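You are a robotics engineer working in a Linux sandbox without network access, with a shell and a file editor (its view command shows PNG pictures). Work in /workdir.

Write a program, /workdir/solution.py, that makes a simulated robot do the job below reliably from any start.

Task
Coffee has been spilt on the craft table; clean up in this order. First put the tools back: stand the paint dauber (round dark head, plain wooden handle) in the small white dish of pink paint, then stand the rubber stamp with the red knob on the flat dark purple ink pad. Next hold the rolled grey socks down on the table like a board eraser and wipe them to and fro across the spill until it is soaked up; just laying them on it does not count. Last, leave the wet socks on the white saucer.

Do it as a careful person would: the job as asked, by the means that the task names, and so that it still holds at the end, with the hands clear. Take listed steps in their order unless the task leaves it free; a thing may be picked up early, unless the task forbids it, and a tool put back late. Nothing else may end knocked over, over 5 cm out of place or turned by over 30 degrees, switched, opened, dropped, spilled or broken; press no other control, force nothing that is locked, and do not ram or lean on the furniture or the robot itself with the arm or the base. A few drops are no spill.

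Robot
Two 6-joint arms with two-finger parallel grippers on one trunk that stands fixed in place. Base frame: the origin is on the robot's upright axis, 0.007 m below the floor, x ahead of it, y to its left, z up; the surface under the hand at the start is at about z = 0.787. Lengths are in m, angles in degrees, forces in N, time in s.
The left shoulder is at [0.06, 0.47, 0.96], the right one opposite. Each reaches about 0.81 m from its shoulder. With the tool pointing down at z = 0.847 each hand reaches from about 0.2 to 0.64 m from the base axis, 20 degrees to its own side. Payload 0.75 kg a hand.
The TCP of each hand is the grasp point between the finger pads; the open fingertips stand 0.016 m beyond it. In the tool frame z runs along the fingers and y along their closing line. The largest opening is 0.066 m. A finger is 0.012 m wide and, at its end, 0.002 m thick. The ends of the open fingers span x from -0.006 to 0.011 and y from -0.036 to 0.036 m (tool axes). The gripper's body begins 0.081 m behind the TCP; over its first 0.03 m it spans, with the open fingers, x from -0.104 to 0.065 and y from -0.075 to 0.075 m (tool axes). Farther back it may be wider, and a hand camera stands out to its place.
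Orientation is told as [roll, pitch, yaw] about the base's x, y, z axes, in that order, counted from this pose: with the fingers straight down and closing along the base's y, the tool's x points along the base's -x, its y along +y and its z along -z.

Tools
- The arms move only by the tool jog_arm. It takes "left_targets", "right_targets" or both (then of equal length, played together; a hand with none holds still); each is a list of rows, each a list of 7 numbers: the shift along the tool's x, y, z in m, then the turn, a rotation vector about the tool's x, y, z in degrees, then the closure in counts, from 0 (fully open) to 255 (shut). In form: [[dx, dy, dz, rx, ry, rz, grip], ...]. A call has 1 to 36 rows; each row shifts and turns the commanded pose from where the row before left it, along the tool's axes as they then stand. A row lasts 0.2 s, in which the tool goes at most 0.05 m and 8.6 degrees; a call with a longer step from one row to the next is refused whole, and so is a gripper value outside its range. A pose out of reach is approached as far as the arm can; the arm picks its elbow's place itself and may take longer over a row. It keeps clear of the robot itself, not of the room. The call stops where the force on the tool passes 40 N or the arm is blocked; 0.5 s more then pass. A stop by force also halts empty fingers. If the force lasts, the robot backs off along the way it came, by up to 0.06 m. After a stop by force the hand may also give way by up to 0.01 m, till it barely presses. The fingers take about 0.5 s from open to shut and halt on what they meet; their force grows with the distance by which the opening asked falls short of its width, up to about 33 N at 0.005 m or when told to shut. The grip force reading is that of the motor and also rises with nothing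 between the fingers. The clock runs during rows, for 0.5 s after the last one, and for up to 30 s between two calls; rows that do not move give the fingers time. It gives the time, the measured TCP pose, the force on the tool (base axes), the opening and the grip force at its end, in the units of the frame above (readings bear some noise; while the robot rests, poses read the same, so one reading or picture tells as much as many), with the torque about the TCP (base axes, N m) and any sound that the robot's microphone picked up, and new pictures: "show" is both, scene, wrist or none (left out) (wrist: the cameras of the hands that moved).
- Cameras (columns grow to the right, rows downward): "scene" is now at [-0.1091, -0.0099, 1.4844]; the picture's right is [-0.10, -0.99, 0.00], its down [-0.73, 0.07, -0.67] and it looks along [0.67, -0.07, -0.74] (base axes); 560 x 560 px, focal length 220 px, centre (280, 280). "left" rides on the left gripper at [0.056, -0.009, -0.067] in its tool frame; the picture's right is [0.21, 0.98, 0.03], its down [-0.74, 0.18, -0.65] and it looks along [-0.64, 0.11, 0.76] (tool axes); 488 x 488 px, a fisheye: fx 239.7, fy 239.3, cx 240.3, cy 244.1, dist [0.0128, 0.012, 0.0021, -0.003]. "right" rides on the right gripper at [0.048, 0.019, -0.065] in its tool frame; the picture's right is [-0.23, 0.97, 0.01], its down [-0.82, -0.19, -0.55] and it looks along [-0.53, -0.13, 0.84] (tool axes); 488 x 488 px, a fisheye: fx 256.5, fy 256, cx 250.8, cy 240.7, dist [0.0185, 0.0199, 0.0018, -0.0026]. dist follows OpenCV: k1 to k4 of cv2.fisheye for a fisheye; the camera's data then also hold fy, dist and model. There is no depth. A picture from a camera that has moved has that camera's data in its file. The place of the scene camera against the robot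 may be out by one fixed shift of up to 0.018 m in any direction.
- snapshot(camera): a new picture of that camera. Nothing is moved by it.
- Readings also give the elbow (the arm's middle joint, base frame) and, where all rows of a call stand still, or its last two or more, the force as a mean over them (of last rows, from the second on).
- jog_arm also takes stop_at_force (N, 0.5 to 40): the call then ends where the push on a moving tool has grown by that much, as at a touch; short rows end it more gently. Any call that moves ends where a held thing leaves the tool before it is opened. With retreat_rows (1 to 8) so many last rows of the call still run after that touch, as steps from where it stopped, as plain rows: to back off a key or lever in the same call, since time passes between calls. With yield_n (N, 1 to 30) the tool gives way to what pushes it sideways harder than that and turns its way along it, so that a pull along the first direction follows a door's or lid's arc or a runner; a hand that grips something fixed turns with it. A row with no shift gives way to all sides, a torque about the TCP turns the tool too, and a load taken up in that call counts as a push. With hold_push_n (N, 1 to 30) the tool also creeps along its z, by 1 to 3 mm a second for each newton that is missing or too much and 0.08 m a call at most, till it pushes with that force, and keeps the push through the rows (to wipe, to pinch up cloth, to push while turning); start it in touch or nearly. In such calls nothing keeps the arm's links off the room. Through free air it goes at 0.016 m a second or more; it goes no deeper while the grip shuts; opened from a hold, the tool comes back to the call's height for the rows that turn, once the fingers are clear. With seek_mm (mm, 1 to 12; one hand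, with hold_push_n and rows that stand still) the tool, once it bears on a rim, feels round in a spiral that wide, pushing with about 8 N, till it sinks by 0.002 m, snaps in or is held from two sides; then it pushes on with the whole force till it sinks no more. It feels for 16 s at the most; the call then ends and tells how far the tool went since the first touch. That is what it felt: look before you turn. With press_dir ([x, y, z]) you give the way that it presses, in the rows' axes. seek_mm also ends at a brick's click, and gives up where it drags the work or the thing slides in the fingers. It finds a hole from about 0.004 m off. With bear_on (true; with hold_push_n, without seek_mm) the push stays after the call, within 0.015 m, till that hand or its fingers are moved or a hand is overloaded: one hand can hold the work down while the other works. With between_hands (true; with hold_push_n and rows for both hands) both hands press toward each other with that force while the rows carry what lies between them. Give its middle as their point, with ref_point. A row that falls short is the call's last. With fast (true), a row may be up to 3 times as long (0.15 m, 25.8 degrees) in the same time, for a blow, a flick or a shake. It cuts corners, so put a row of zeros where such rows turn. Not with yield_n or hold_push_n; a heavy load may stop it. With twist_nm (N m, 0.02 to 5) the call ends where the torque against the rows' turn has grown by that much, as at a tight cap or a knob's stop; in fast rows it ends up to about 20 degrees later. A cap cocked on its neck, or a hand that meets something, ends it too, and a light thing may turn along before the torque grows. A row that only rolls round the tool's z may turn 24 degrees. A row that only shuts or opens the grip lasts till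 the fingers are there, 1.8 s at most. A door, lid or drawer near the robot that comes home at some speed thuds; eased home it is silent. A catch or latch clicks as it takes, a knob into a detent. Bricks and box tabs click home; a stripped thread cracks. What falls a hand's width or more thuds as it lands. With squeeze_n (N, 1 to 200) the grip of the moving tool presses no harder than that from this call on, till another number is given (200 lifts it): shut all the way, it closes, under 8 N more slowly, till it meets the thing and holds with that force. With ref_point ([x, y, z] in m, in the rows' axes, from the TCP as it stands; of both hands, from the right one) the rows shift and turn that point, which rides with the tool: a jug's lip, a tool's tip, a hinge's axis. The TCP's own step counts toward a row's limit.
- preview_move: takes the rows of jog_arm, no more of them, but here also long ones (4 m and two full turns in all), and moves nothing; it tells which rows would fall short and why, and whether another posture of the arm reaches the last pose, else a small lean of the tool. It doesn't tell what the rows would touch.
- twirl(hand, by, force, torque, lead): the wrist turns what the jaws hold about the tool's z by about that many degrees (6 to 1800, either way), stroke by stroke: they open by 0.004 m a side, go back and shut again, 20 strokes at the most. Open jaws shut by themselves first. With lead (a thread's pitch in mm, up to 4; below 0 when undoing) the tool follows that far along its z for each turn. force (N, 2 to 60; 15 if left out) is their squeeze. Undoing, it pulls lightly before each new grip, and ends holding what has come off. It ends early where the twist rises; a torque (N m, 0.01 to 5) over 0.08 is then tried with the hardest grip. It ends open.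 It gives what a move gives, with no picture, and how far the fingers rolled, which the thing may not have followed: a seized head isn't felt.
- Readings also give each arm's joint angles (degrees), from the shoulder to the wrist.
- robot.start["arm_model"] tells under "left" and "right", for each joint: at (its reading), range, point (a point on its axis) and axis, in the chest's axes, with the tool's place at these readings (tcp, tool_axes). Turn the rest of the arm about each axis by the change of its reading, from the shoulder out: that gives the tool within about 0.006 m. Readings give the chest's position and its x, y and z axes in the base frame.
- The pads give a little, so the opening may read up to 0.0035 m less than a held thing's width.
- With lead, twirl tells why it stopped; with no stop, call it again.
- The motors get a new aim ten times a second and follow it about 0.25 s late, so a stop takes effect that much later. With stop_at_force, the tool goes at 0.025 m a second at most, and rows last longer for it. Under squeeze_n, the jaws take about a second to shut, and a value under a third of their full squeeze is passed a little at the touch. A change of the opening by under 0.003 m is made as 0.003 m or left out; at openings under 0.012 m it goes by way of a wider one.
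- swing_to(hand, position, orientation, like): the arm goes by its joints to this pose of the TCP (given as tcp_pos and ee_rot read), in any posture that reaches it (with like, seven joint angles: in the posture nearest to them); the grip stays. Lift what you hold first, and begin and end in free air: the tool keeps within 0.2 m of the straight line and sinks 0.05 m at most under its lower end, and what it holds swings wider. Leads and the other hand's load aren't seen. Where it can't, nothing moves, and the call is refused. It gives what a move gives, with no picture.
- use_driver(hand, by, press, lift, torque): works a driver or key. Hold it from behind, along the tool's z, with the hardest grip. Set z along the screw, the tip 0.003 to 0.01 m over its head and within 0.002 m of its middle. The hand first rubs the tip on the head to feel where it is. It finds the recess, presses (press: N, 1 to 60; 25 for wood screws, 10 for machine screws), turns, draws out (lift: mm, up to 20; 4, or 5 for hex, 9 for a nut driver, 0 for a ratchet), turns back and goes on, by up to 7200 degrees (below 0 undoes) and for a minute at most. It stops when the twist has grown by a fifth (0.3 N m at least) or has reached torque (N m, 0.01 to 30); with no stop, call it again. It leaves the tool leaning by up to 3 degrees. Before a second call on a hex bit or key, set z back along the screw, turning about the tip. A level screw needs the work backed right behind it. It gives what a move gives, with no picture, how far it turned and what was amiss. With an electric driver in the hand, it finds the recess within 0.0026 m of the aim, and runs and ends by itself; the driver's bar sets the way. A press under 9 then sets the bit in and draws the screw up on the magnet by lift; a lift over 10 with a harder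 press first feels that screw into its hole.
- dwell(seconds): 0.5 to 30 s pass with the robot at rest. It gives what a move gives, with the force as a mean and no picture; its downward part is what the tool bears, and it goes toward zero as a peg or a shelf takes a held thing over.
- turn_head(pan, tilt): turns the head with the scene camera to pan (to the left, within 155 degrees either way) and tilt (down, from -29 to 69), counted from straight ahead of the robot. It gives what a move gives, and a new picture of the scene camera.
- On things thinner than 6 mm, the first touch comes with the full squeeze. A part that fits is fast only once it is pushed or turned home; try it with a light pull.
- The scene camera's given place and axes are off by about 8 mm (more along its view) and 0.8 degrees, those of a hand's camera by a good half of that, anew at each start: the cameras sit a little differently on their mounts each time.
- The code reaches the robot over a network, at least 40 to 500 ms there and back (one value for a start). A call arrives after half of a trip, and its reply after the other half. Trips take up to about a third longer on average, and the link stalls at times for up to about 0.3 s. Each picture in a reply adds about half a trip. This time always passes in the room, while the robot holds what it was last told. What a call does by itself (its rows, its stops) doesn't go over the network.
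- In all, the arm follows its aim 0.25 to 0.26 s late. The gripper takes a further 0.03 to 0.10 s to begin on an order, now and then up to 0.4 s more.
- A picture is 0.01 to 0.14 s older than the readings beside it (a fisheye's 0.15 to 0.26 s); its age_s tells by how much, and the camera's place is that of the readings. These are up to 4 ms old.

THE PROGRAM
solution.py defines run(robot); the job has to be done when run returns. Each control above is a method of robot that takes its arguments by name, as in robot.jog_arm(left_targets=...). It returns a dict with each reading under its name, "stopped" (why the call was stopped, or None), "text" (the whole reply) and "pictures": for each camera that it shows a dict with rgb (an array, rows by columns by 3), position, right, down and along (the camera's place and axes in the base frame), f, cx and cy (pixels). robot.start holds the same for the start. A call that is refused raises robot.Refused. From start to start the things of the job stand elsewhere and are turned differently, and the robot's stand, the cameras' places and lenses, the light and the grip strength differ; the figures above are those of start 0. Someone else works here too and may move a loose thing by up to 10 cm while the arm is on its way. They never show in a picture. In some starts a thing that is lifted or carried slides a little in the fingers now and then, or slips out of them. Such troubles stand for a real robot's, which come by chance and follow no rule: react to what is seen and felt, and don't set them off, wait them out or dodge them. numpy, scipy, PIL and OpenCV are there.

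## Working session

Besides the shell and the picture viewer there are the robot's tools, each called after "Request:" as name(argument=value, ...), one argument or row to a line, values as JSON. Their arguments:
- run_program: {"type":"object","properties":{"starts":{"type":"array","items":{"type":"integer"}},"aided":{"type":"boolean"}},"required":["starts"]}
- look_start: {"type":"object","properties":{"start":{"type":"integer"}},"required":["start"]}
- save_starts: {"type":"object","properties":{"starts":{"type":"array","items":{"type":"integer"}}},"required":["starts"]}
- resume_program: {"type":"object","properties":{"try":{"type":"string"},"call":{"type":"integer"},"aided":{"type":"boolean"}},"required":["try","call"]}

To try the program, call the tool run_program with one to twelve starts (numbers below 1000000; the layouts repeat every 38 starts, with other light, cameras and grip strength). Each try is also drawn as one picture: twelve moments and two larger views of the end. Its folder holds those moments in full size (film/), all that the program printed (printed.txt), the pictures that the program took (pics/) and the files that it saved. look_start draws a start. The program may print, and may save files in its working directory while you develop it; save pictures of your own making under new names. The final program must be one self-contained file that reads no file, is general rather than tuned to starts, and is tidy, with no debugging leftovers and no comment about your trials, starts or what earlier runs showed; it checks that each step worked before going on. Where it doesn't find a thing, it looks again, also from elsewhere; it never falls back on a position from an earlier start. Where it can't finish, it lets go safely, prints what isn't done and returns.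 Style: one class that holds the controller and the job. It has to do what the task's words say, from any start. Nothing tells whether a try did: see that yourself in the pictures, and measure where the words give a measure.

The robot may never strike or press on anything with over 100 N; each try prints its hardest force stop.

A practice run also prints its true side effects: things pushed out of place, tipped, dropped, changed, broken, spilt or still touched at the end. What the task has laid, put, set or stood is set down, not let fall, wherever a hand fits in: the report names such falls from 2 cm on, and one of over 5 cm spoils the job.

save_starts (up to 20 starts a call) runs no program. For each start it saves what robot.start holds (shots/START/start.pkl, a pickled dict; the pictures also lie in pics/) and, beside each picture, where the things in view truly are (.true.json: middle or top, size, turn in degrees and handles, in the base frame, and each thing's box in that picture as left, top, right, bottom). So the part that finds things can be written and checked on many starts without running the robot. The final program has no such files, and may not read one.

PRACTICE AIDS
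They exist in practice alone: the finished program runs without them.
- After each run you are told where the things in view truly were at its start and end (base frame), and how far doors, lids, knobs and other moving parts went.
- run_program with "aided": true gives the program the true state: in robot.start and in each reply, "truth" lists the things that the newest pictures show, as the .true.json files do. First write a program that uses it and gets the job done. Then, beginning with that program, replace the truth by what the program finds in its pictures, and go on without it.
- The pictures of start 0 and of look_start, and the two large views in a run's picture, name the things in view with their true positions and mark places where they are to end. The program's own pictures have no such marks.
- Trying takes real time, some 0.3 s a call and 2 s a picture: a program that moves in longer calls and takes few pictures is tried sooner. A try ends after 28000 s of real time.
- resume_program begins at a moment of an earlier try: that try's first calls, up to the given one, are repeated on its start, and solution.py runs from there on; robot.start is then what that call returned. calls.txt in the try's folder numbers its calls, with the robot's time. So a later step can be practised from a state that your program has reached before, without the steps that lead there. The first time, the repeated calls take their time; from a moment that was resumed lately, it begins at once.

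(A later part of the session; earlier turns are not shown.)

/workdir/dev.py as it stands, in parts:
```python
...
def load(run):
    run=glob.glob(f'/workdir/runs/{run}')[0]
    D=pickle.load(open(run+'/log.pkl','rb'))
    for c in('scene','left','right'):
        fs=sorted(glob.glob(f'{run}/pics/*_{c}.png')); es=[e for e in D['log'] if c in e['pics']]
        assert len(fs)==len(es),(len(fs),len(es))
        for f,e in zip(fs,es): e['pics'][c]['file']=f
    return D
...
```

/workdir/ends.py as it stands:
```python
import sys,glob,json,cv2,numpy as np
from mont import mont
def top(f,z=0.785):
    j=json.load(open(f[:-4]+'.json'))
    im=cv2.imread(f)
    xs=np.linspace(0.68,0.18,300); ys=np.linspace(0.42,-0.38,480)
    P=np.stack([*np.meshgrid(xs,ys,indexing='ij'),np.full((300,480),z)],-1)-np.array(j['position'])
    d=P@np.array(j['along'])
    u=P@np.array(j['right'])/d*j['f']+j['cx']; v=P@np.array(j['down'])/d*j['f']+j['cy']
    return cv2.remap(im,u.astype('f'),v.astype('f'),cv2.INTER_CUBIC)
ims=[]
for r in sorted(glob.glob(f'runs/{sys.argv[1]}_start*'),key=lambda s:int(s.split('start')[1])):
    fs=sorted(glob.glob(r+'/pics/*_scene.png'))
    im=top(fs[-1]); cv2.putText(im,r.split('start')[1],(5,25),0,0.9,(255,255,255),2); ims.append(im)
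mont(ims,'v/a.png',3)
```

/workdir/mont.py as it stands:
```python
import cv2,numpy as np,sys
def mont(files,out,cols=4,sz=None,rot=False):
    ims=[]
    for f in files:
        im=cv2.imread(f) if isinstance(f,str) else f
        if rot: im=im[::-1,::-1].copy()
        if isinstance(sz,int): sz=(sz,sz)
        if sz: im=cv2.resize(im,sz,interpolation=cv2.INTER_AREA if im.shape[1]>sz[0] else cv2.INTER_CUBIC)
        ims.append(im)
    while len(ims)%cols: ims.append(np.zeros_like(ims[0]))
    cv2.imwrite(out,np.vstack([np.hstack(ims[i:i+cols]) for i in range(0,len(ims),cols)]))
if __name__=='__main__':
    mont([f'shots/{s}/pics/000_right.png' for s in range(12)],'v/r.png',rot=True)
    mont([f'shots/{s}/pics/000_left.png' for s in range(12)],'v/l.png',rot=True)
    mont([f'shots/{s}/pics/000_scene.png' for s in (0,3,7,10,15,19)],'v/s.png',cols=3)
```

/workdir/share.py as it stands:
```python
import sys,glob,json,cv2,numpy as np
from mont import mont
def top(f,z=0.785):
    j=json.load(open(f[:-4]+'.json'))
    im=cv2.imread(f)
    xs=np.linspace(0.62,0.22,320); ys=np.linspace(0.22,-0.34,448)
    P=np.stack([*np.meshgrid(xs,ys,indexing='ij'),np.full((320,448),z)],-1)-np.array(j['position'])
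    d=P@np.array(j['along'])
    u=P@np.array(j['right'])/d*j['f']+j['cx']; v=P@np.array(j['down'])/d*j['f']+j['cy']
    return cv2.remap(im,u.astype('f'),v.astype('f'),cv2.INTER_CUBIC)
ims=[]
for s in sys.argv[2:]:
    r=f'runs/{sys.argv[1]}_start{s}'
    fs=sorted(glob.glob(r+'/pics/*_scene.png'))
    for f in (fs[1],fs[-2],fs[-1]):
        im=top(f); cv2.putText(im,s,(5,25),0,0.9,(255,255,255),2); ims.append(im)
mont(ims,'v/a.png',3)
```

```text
truly, at the end (base frame, m): paint dauber middle [0.561, 0.067, 0.83], turned 61.0 degrees; dish of pink paint middle [0.566, 0.064, 0.795], turned 33.0 degrees; rubber stamp middle [0.487, 0.157, 0.835], turned -13.0 degrees; ink pad middle [0.484, 0.15, 0.791], turned 82.0 degrees; rolled socks middle [0.336, 0.19, 0.82], turned 47.0 degrees; saucer middle [0.334, 0.189, 0.793], turned 104.0 degrees; plywood door sign middle [0.348, 0.621, 0.789], turned -86.0 degrees; badge blank with its print middle [0.519, 0.43, 0.785], turned 172.0 degrees; coaster with a transfer middle [0.51, 0.593, 0.785], turned -83.0 degrees; label maker print button middle [0.581, -0.393, 0.822], slid to -0.0 (shut 0.0, open 0.003); badge blank with its print middle [0.585, 0.483, 0.785], turned -165.0 degrees; badge blank with its print middle [0.552, 0.34, 0.785], turned 151.0 degrees; label maker m key middle [0.602, -0.379, 0.822], slid to -0.0 (shut 0.0, open 0.003); label maker k key middle [0.625, -0.38, 0.822], slid to -0.0 (shut 0.0, open 0.003); label maker l key middle [0.631, -0.396, 0.822], slid to -0.0 (shut 0.0, open 0.003); coaster with a transfer middle [0.503, 0.698, 0.785], turned -90.0 degrees
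truly, parts that move: label maker z key slides from 0 (shut) to 3 (open) mm: -0 at the start, -0 to -0 on the way, -0 at the end; label maker clear button slides from 0 (shut) to 3 (open) mm: -0 at the start, -0 to -0 on the way, -0 at the end; label maker a key slides from 0 (shut) to 3 (open) mm: -0 at the start, -0 to -0 on the way, -0 at the end; label maker x key slides from 0 (shut) to 3 (open) mm: -0 at the start, -0 to -0 on the way, -0 at the end; label maker s key slides from 0 (shut) to 3 (open) mm: -0 at the start, -0 to -0 on the way, -0 at the end; label maker q key slides from 0 (shut) to 3 (open) mm: -0 at the start, -0 to -0 on the way, -0 at the end; label maker c key slides from 0 (shut) to 3 (open) mm: -0 at the start, -0 to -0 on the way, -0 at the end; label maker w key slides from 0 (shut) to 3 (open) mm: -0 at the start, -0 to -0 on the way, -0 at the end
Done.

start 1010: the program ran to its end; ended at 282 s after 135 calls; force stops 0; side effects: none; picture: runs/030_start1010/film.png
truly, at the start (base frame, m): paint dauber middle [0.583, -0.132, 0.815], turned -102.0 degrees; dish of pink paint middle [0.583, 0.017, 0.785], turned 3.0 degrees; rubber stamp middle [0.511, -0.179, 0.809], turned 82.0 degrees; ink pad middle [0.401, 0.215, 0.78], turned 159.0 degrees; rolled socks middle [0.342, -0.406, 0.798], turned 65.0 degrees; saucer middle [0.34, 0.063, 0.783], turned 87.0 degrees; label maker q key middle [0.538, -0.342, 0.811], slid to -0.0 (shut 0.0, open 0.003); label maker a key middle [0.524, -0.36, 0.811], slid to -0.0 (shut 0.0, open 0.003); label maker z key middle [0.51, -0.378, 0.811], slid to -0.0 (shut 0.0, open 0.003); label maker w key middle [0.547, -0.358, 0.811], slid to -0.0 (shut 0.0, open 0.003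); label maker s key middle [0.533, -0.376, 0.811], slid to -0.0 (shut 0.0, open 0.003); label maker power switch middle [0.582, -0.325, 0.815], slid to 0.0 (shut 0.0, open 0.014); label maker x key middle [0.519, -0.394, 0.811], slid to -0.0 (shut 0.0, open 0.003); label maker e key middle [0.556, -0.374, 0.811], slid to -0.0 (shut 0.0, open 0.003); label maker clear button middle [0.505, -0.419, 0.811], slid to -0.0 (shut 0.0, open 0.003); label maker d key middle [0.542, -0.392, 0.811], slid to -0.0 (shut 0.0, open 0.003)
truly, at the end (base frame, m): paint dauber middle [0.579, 0.02, 0.82], turned -37.0 degrees; dish of pink paint middle [0.583, 0.017, 0.785], turned 3.0 degrees; rubber stamp middle [0.408, 0.221, 0.824], turned 109.0 degrees; ink pad middle [0.401, 0.215, 0.78], turned 159.0 degrees; rolled socks middle [0.343, 0.068, 0.808], turned 150.0 degrees; saucer middle [0.34, 0.063, 0.783], turned 87.0 degrees; label maker clear button middle [0.505, -0.419, 0.811], slid to -0.0 (shut 0.0, open 0.003); plywood door sign middle [0.375, 0.598, 0.779], turned -88.0 degrees; label maker z key middle [0.51, -0.378, 0.811], slid to -0.0 (shut 0.0, open 0.003); label maker x key middle [0.519, -0.394, 0.811], slid to -0.0 (shut 0.0, open 0.003); label maker c key middle [0.527, -0.41, 0.811], slid to -0.0 (shut 0.0, open 0.003); label maker v key middle [0.536, -0.425, 0.811], slid to -0.0 (shut 0.0, open 0.003); label maker print button middle [0.543, -0.489, 0.811], slid to -0.0 (shut 0.0, open 0.003); label maker b key middle [0.545, -0.441, 0.811], slid to -0.0 (shut 0.0, open 0.003); label maker a key middle [0.524, -0.36, 0.811], slid to -0.0 (shut 0.0, open 0.003); label maker s key middle [0.533, -0.376, 0.811], slid to -0.0 (shut 0.0, open 0.003)
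truly, parts that move: label maker q key slides from 0 (shut) to 3 (open) mm: -0 at the start, -0 to -0 on the way, -0 at the end; label maker a key slides from 0 (shut) to 3 (open) mm: -0 at the start, -0 to -0 on the way, -0 at the end; label maker z key slides from 0 (shut) to 3 (open) mm: -0 at the start, -0 to -0 on the way, -0 at the end; label maker w key slides from 0 (shut) to 3 (open) mm: -0 at the start, -0 to -0 on the way, -0 at the end; label maker s key slides from 0 (shut) to 3 (open) mm: -0 at the start, -0 to -0 on the way, -0 at the end; label maker power switch slides from 0 (shut) to 14 (open) mm: 0 at the start, 0 to 0 on the way, 0 at the end; label maker x key slides from 0 (shut) to 3 (open) mm: -0 at the start, -0 to -0 on the way, -0 at the end; label maker e key slides from 0 (shut) to 3 (open) mm: -0 at the start, -0 to -0 on the way, -0 at the end
Done.

start 1011: the program ran to its end; ended at 210 s after 90 calls; force stops 1, the hardest at 40 N; side effects: none; picture: runs/030_start1011/film.png
truly, at the start (base frame, m): paint dauber middle [0.412, -0.234, 0.814], turned 153.0 degrees; dish of pink paint middle [0.488, -0.042, 0.784], turned -116.0 degrees; rubber stamp middle [0.511, -0.153, 0.808], turned -14.0 degrees; ink pad middle [0.474, 0.068, 0.78], turned 90.0 degrees; rolled socks middle [0.405, -0.34, 0.797], turned 81.0 degrees; saucer middle [0.329, 0.096, 0.781], turned 81.0 degrees; label maker clear button middle [0.507, -0.337, 0.81], slid to -0.0 (shut 0.0, open 0.003); label maker z key middle [0.543, -0.317, 0.81], slid to -0.0 (shut 0.0, open 0.003); label maker x key middle [0.535, -0.333, 0.81], slid to -0.0 (shut 0.0, open 0.003); label maker c key middle [0.528, -0.349, 0.81], slid to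 -0.0 (shut 0.0, open 0.003); label maker v key middle [0.52, -0.366, 0.81], slid to -0.0 (shut 0.0, open 0.003); label maker print button middle [0.474, -0.409, 0.81], slid to -0.0 (shut 0.0, open 0.003); label maker b key middle [0.513, -0.382, 0.81], slid to -0.0 (shut 0.0, open 0.003); label maker a key middle [0.566, -0.318, 0.81], slid to -0.0 (shut 0.0, open 0.003); label maker s key middle [0.558, -0.334, 0.81], slid to -0.0 (shut 0.0, open 0.003); label maker n key middle [0.505, -0.398, 0.81], slid to -0.0 (shut 0.0, open 0.003)
truly, at the end (base frame, m): paint dauber middle [0.485, -0.044, 0.819], turned 162.0 degrees; dish of pink paint middle [0.488, -0.042, 0.784], turned -116.0 degrees; rubber stamp middle [0.474, 0.066, 0.823], turned -13.0 degrees; ink pad middle [0.474, 0.069, 0.78], turned 90.0 degrees; rolled socks middle [0.329, 0.096, 0.809], turned 155.0 degrees; saucer middle [0.329, 0.098, 0.781], turned 80.0 degrees; label maker print button middle [0.474, -0.409, 0.81], slid to -0.0 (shut 0.0, open 0.003); plywood door sign middle [0.391, 0.558, 0.778], turned -93.0 degrees; label maker l key middle [0.505, -0.448, 0.81], slid to -0.0 (shut 0.0, open 0.003); label maker m key middle [0.498, -0.415, 0.81], slid to -0.0 (shut 0.0, open 0.003); label maker k key middle [0.513, -0.432, 0.81], slid to -0.0 (shut 0.0, open 0.003); label maker n key middle [0.505, -0.398, 0.81], slid to -0.0 (shut 0.0, open 0.003); label maker p key middle [0.52, -0.465, 0.81], slid to -0.0 (shut 0.0, open 0.003); label maker j key middle [0.52, -0.415, 0.81], slid to -0.0 (shut 0.0, open 0.003); label maker o key middle [0.528, -0.449, 0.81], slid to -0.0 (shut 0.0, open 0.003); label maker b key middle [0.513, -0.382, 0.81], slid to -0.0 (shut 0.0, open 0.003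)
truly, parts that move: label maker clear button slides from 0 (shut) to 3 (open) mm: -0 at the start, -0 to -0 on the way, -0 at the end; label maker z key slides from 0 (shut) to 3 (open) mm: -0 at the start, -0 to -0 on the way, -0 at the end; label maker x key slides from 0 (shut) to 3 (open) mm: -0 at the start, -0 to -0 on the way, -0 at the end; label maker c key slides from 0 (shut) to 3 (open) mm: -0 at the start, -0 to -0 on the way, -0 at the end; label maker v key slides from 0 (shut) to 3 (open) mm: -0 at the start, -0 to -0 on the way, -0 at the end; label maker print button slides from 0 (shut) to 3 (open) mm: -0 at the start, -0 to -0 on the way, -0 at the end; label maker b key slides from 0 (shut) to 3 (open) mm: -0 at the start, -0 to -0 on the way, -0 at the end; label maker a key slides from 0 (shut) to 3 (open) mm: -0 at the start, -0 to -0 on the way, -0 at the end
Done.
```

```bash
cd /workdir && cp solution.py solution_030.py && python ends.py 030 && grep -v "jog_arm$\|snapshot$" runs/030_start1011/calls.txt | head
```

```text
(no output)
```

View /workdir/v/a.png

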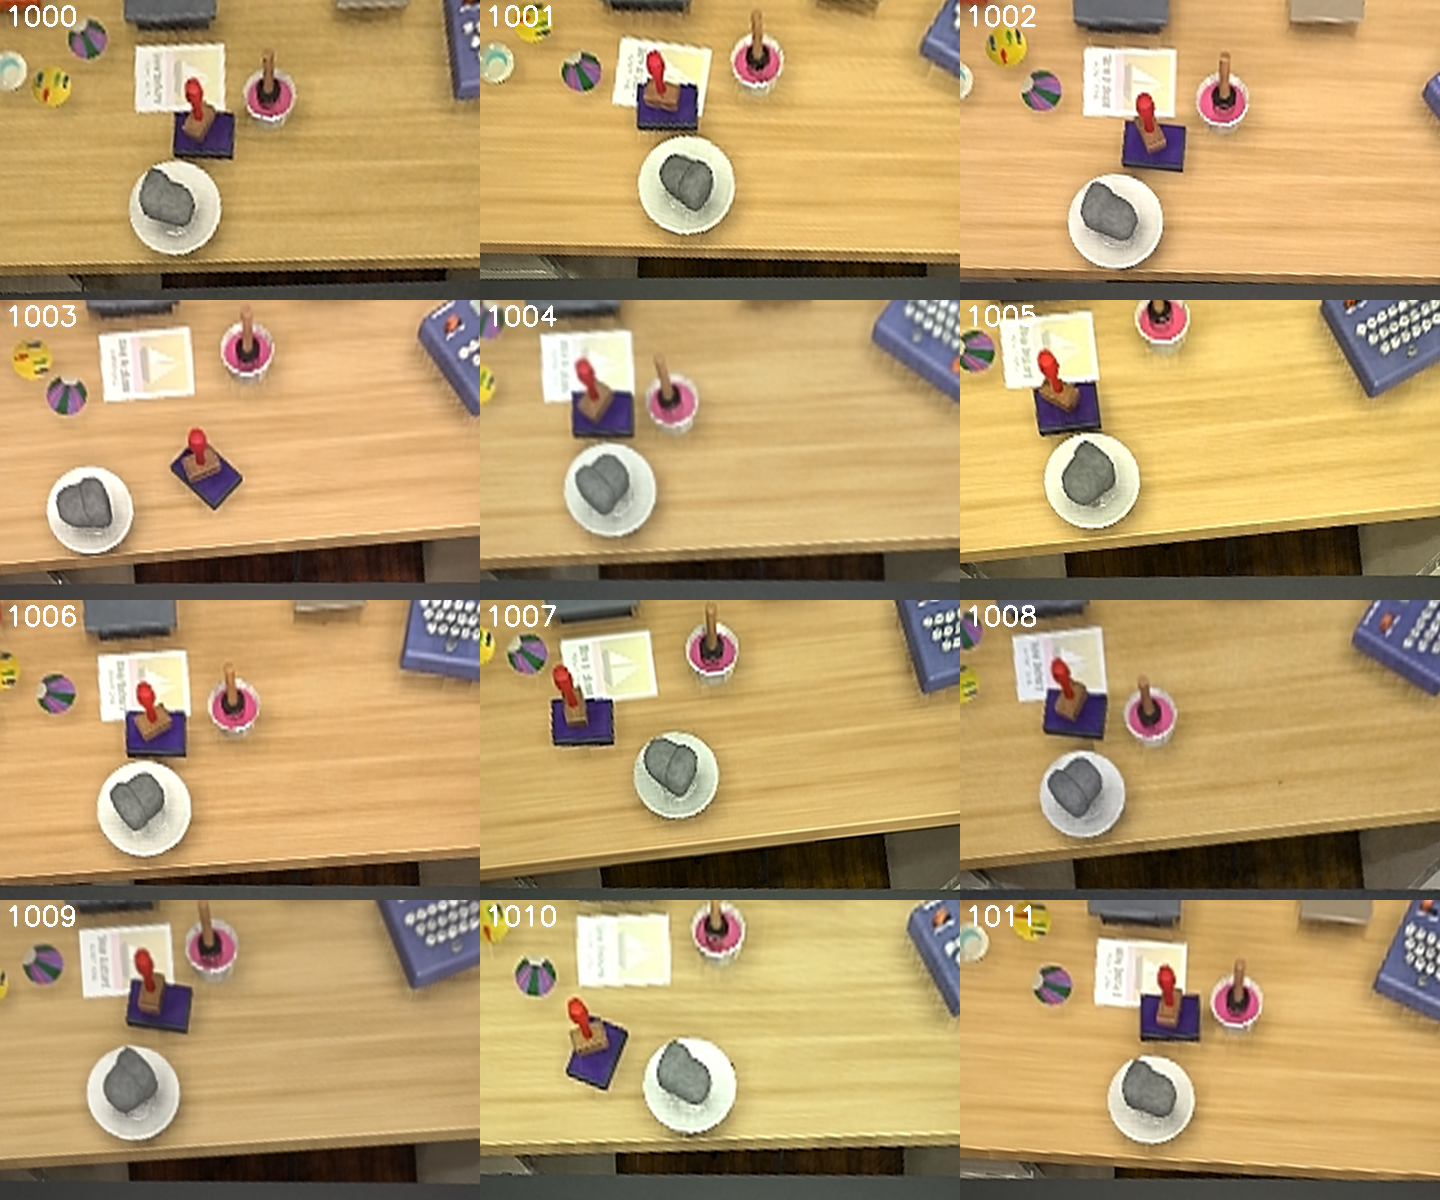

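```bash
cd /workdir && cmp solution.py solution_030.py && cmp solution.py runs/030_start1011/solution.py && echo same && awk '{printf "%s:%s ", $1,$2}' runs/030_start1011/calls.txt; echo; ls runs/030_start1011/pics | grep png | tr '\n' ' '; python share.py 030 1008 1010 1011
```

```text
same
1:3.3 2:7.8 3:8.0 4:16.9 5:20.4 6:23.1 7:25.4 8:30.2 9:32.3 10:37.0 11:38.9 12:40.0 13:41.1 14:42.1 15:43.2 16:44.3 17:45.4 18:46.4 19:47.5 20:48.6 21:49.5 22:51.1 23:53.8 24:58.7 25:58.9 26:64.0 27:66.7 28:68.9 29:70.8 30:72.9 31:77.0 32:79.5 33:81.4 34:82.7 35:83.7 36:84.8 37:85.9 38:87.0 39:88.0 40:89.1 41:90.2 42:91.3 43:92.4 44:93.3 45:95.6 46:98.3 47:103.8 48:104.0 49:107.8 50:110.3 51:112.6 52:114.2 53:116.2 54:119.5 55:120.9 56:122.0 57:123.1 58:124.2 59:125.2 60:126.3 61:127.4 62:128.5 63:133.6 64:138.7 65:143.8 66:148.9 67:154.0 68:159.1 69:163.9 70:168.8 71:170.4 72:176.5 73:176.7 74:185.0 75:187.0 76:188.6 77:189.6 78:190.7 79:191.8 80:192.9 81:194.0 82:195.1 83:196.2 84:197.3 85:198.4 86:199.2 87:201.6 88:204.2 89:209.8 90:210.0 
000_left.png 000_right.png 000_scene.png 004_scene.png 005_right.png 005_scene.png 006_right.png 006_scene.png 007_right.png 008_right.png 011_right.png 012_right.png 012_scene.png 027_right.png 030_scene.png 031_right.png 031_scene.png 032_right.png 033_right.png 036_right.png 037_right.png 037_scene.png 038_right.png 038_scene.png 055_right.png 058_scene.png 059_right.png 059_scene.png 060_right.png 061_right.png 065_scene.png 090_scene.png 092_right.png 092_scene.png 106_right.png 109_scene.png 
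```

View /workdir/v/a.png

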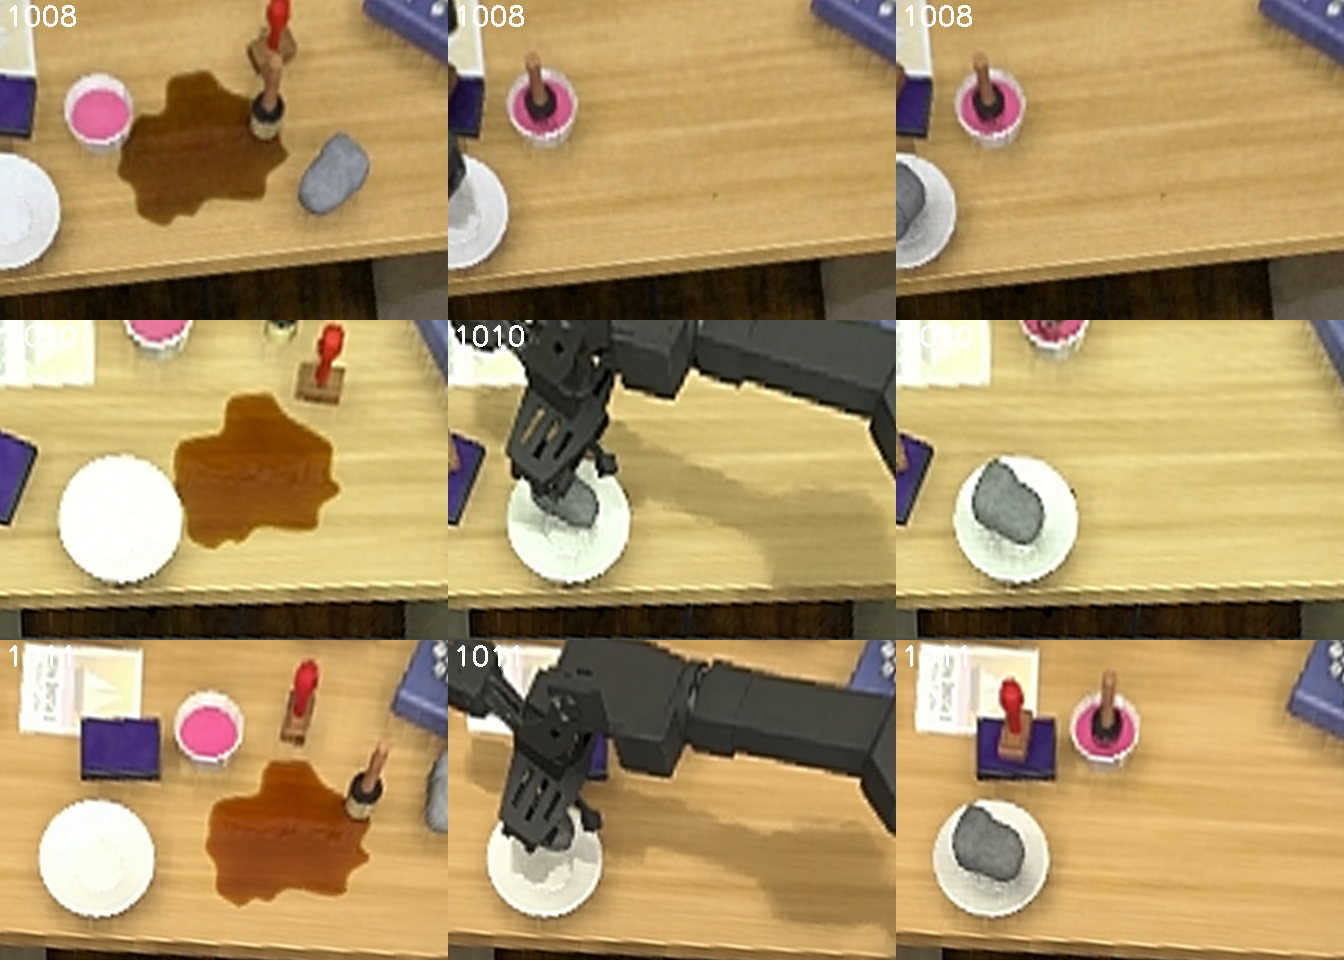

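```bash
cd /workdir && cat > t62.py <<'E'
import glob,json,cv2,numpy as np
from mont import mont
def crop(f,p,r):
    j=json.load(open(f[:-4]+'.json')); P=np.array(p)-j['position']; d=P@j['along']
    u=int(P@j['right']/d*j['f']+j['cx']); v=int(P@j['down']/d*j['f']+j['cy'])
    im=cv2.resize(cv2.imread(f)[v-r:v+r,u-r:u+r],(300,300),interpolation=cv2.INTER_CUBIC)
    cv2.putText(im,f.split('start')[1][:4]+' '+f.split('/')[-1][:3],(4,20),0,.6,(255,255,255),2); return im
r='runs/030_start1011/pics/'
ims=[crop(r+'037_scene.png',[.47,0,.85],55),cv2.resize(cv2.imread(r+'037_right.png'),(300,300)),crop(r+'038_scene.png',[.47,0,.85],55),cv2.resize(cv2.imread(r+'038_right.png'),(300,300))]
fs=sorted(glob.glob('runs/030_start1008/pics/*_scene.png')); print([f.split('/')[-1][:3] for f in fs])
for f in fs[-12:]:
    im=crop(f,[.47,.102,.8],36); cv2.drawMarker(im,(150,150),(0,255,0),0,14,1); ims.append(im)
mont(ims,'v/a.png',4)
E
python t62.py
```

```text
['000', '004', '005', '008', '015', '034', '035', '042', '060', '061', '067', '085', '086', '092', '118', '119', '134', '135', '150', '151', '156', '171']
```

View /workdir/v/a.png

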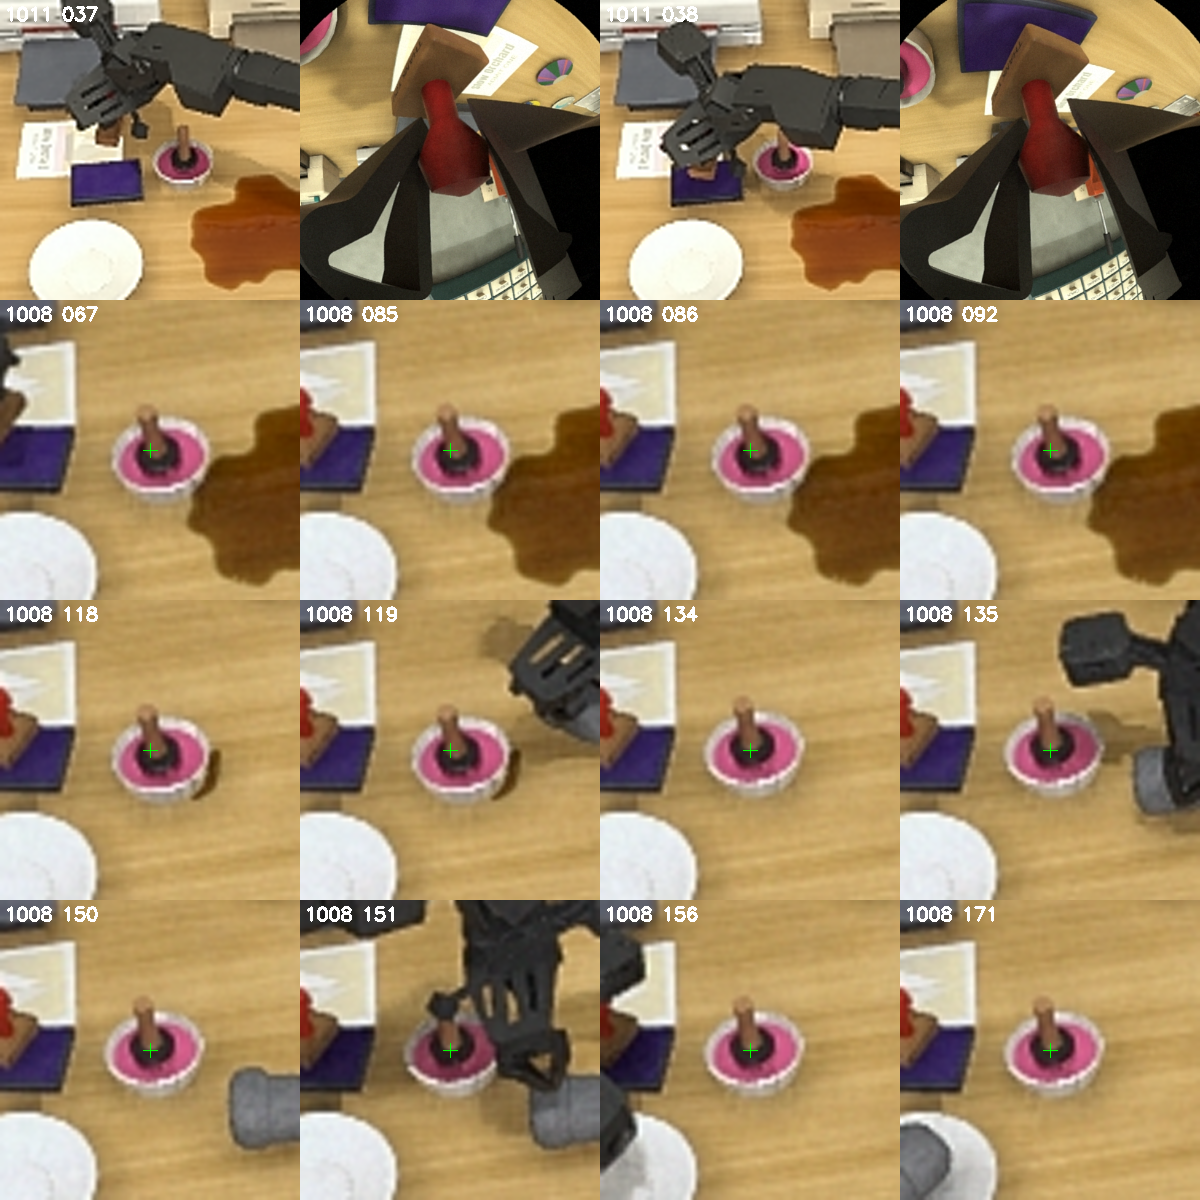

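```bash
cd /workdir && cmp solution.py runs/030_start1000/solution.py && echo "identical to the last run"; grep -nE "open\(|pickle|imread|imwrite|truth|debug|TODO|development" solution.py; grep -nE "^class |^def run|print\(" solution.py; python -m pyflakes solution.py 2>&1 | head -5; cat runs/030_start*/printed.txt | sort | uniq -c
```

```text
identical to the last run
509:        behind_edge = np.maximum.accumulate(footprint(CELLS[top]))
517:def footprint(part):
751:class TableCleaner:
1160:                heights = np.maximum(heights, footprint(part) * (part[:, 2].max() - ROUGH_TABLE_Z))
1470:                print(f"{name}: {setback}")
1472:                print(f"{name}: {dead_end}")
1496:        print("Not done: " + "; ".join(undone) if undone else "Done.")
1499:def run(robot):
python3.13: No module named pyflakes
     12 Done.
```

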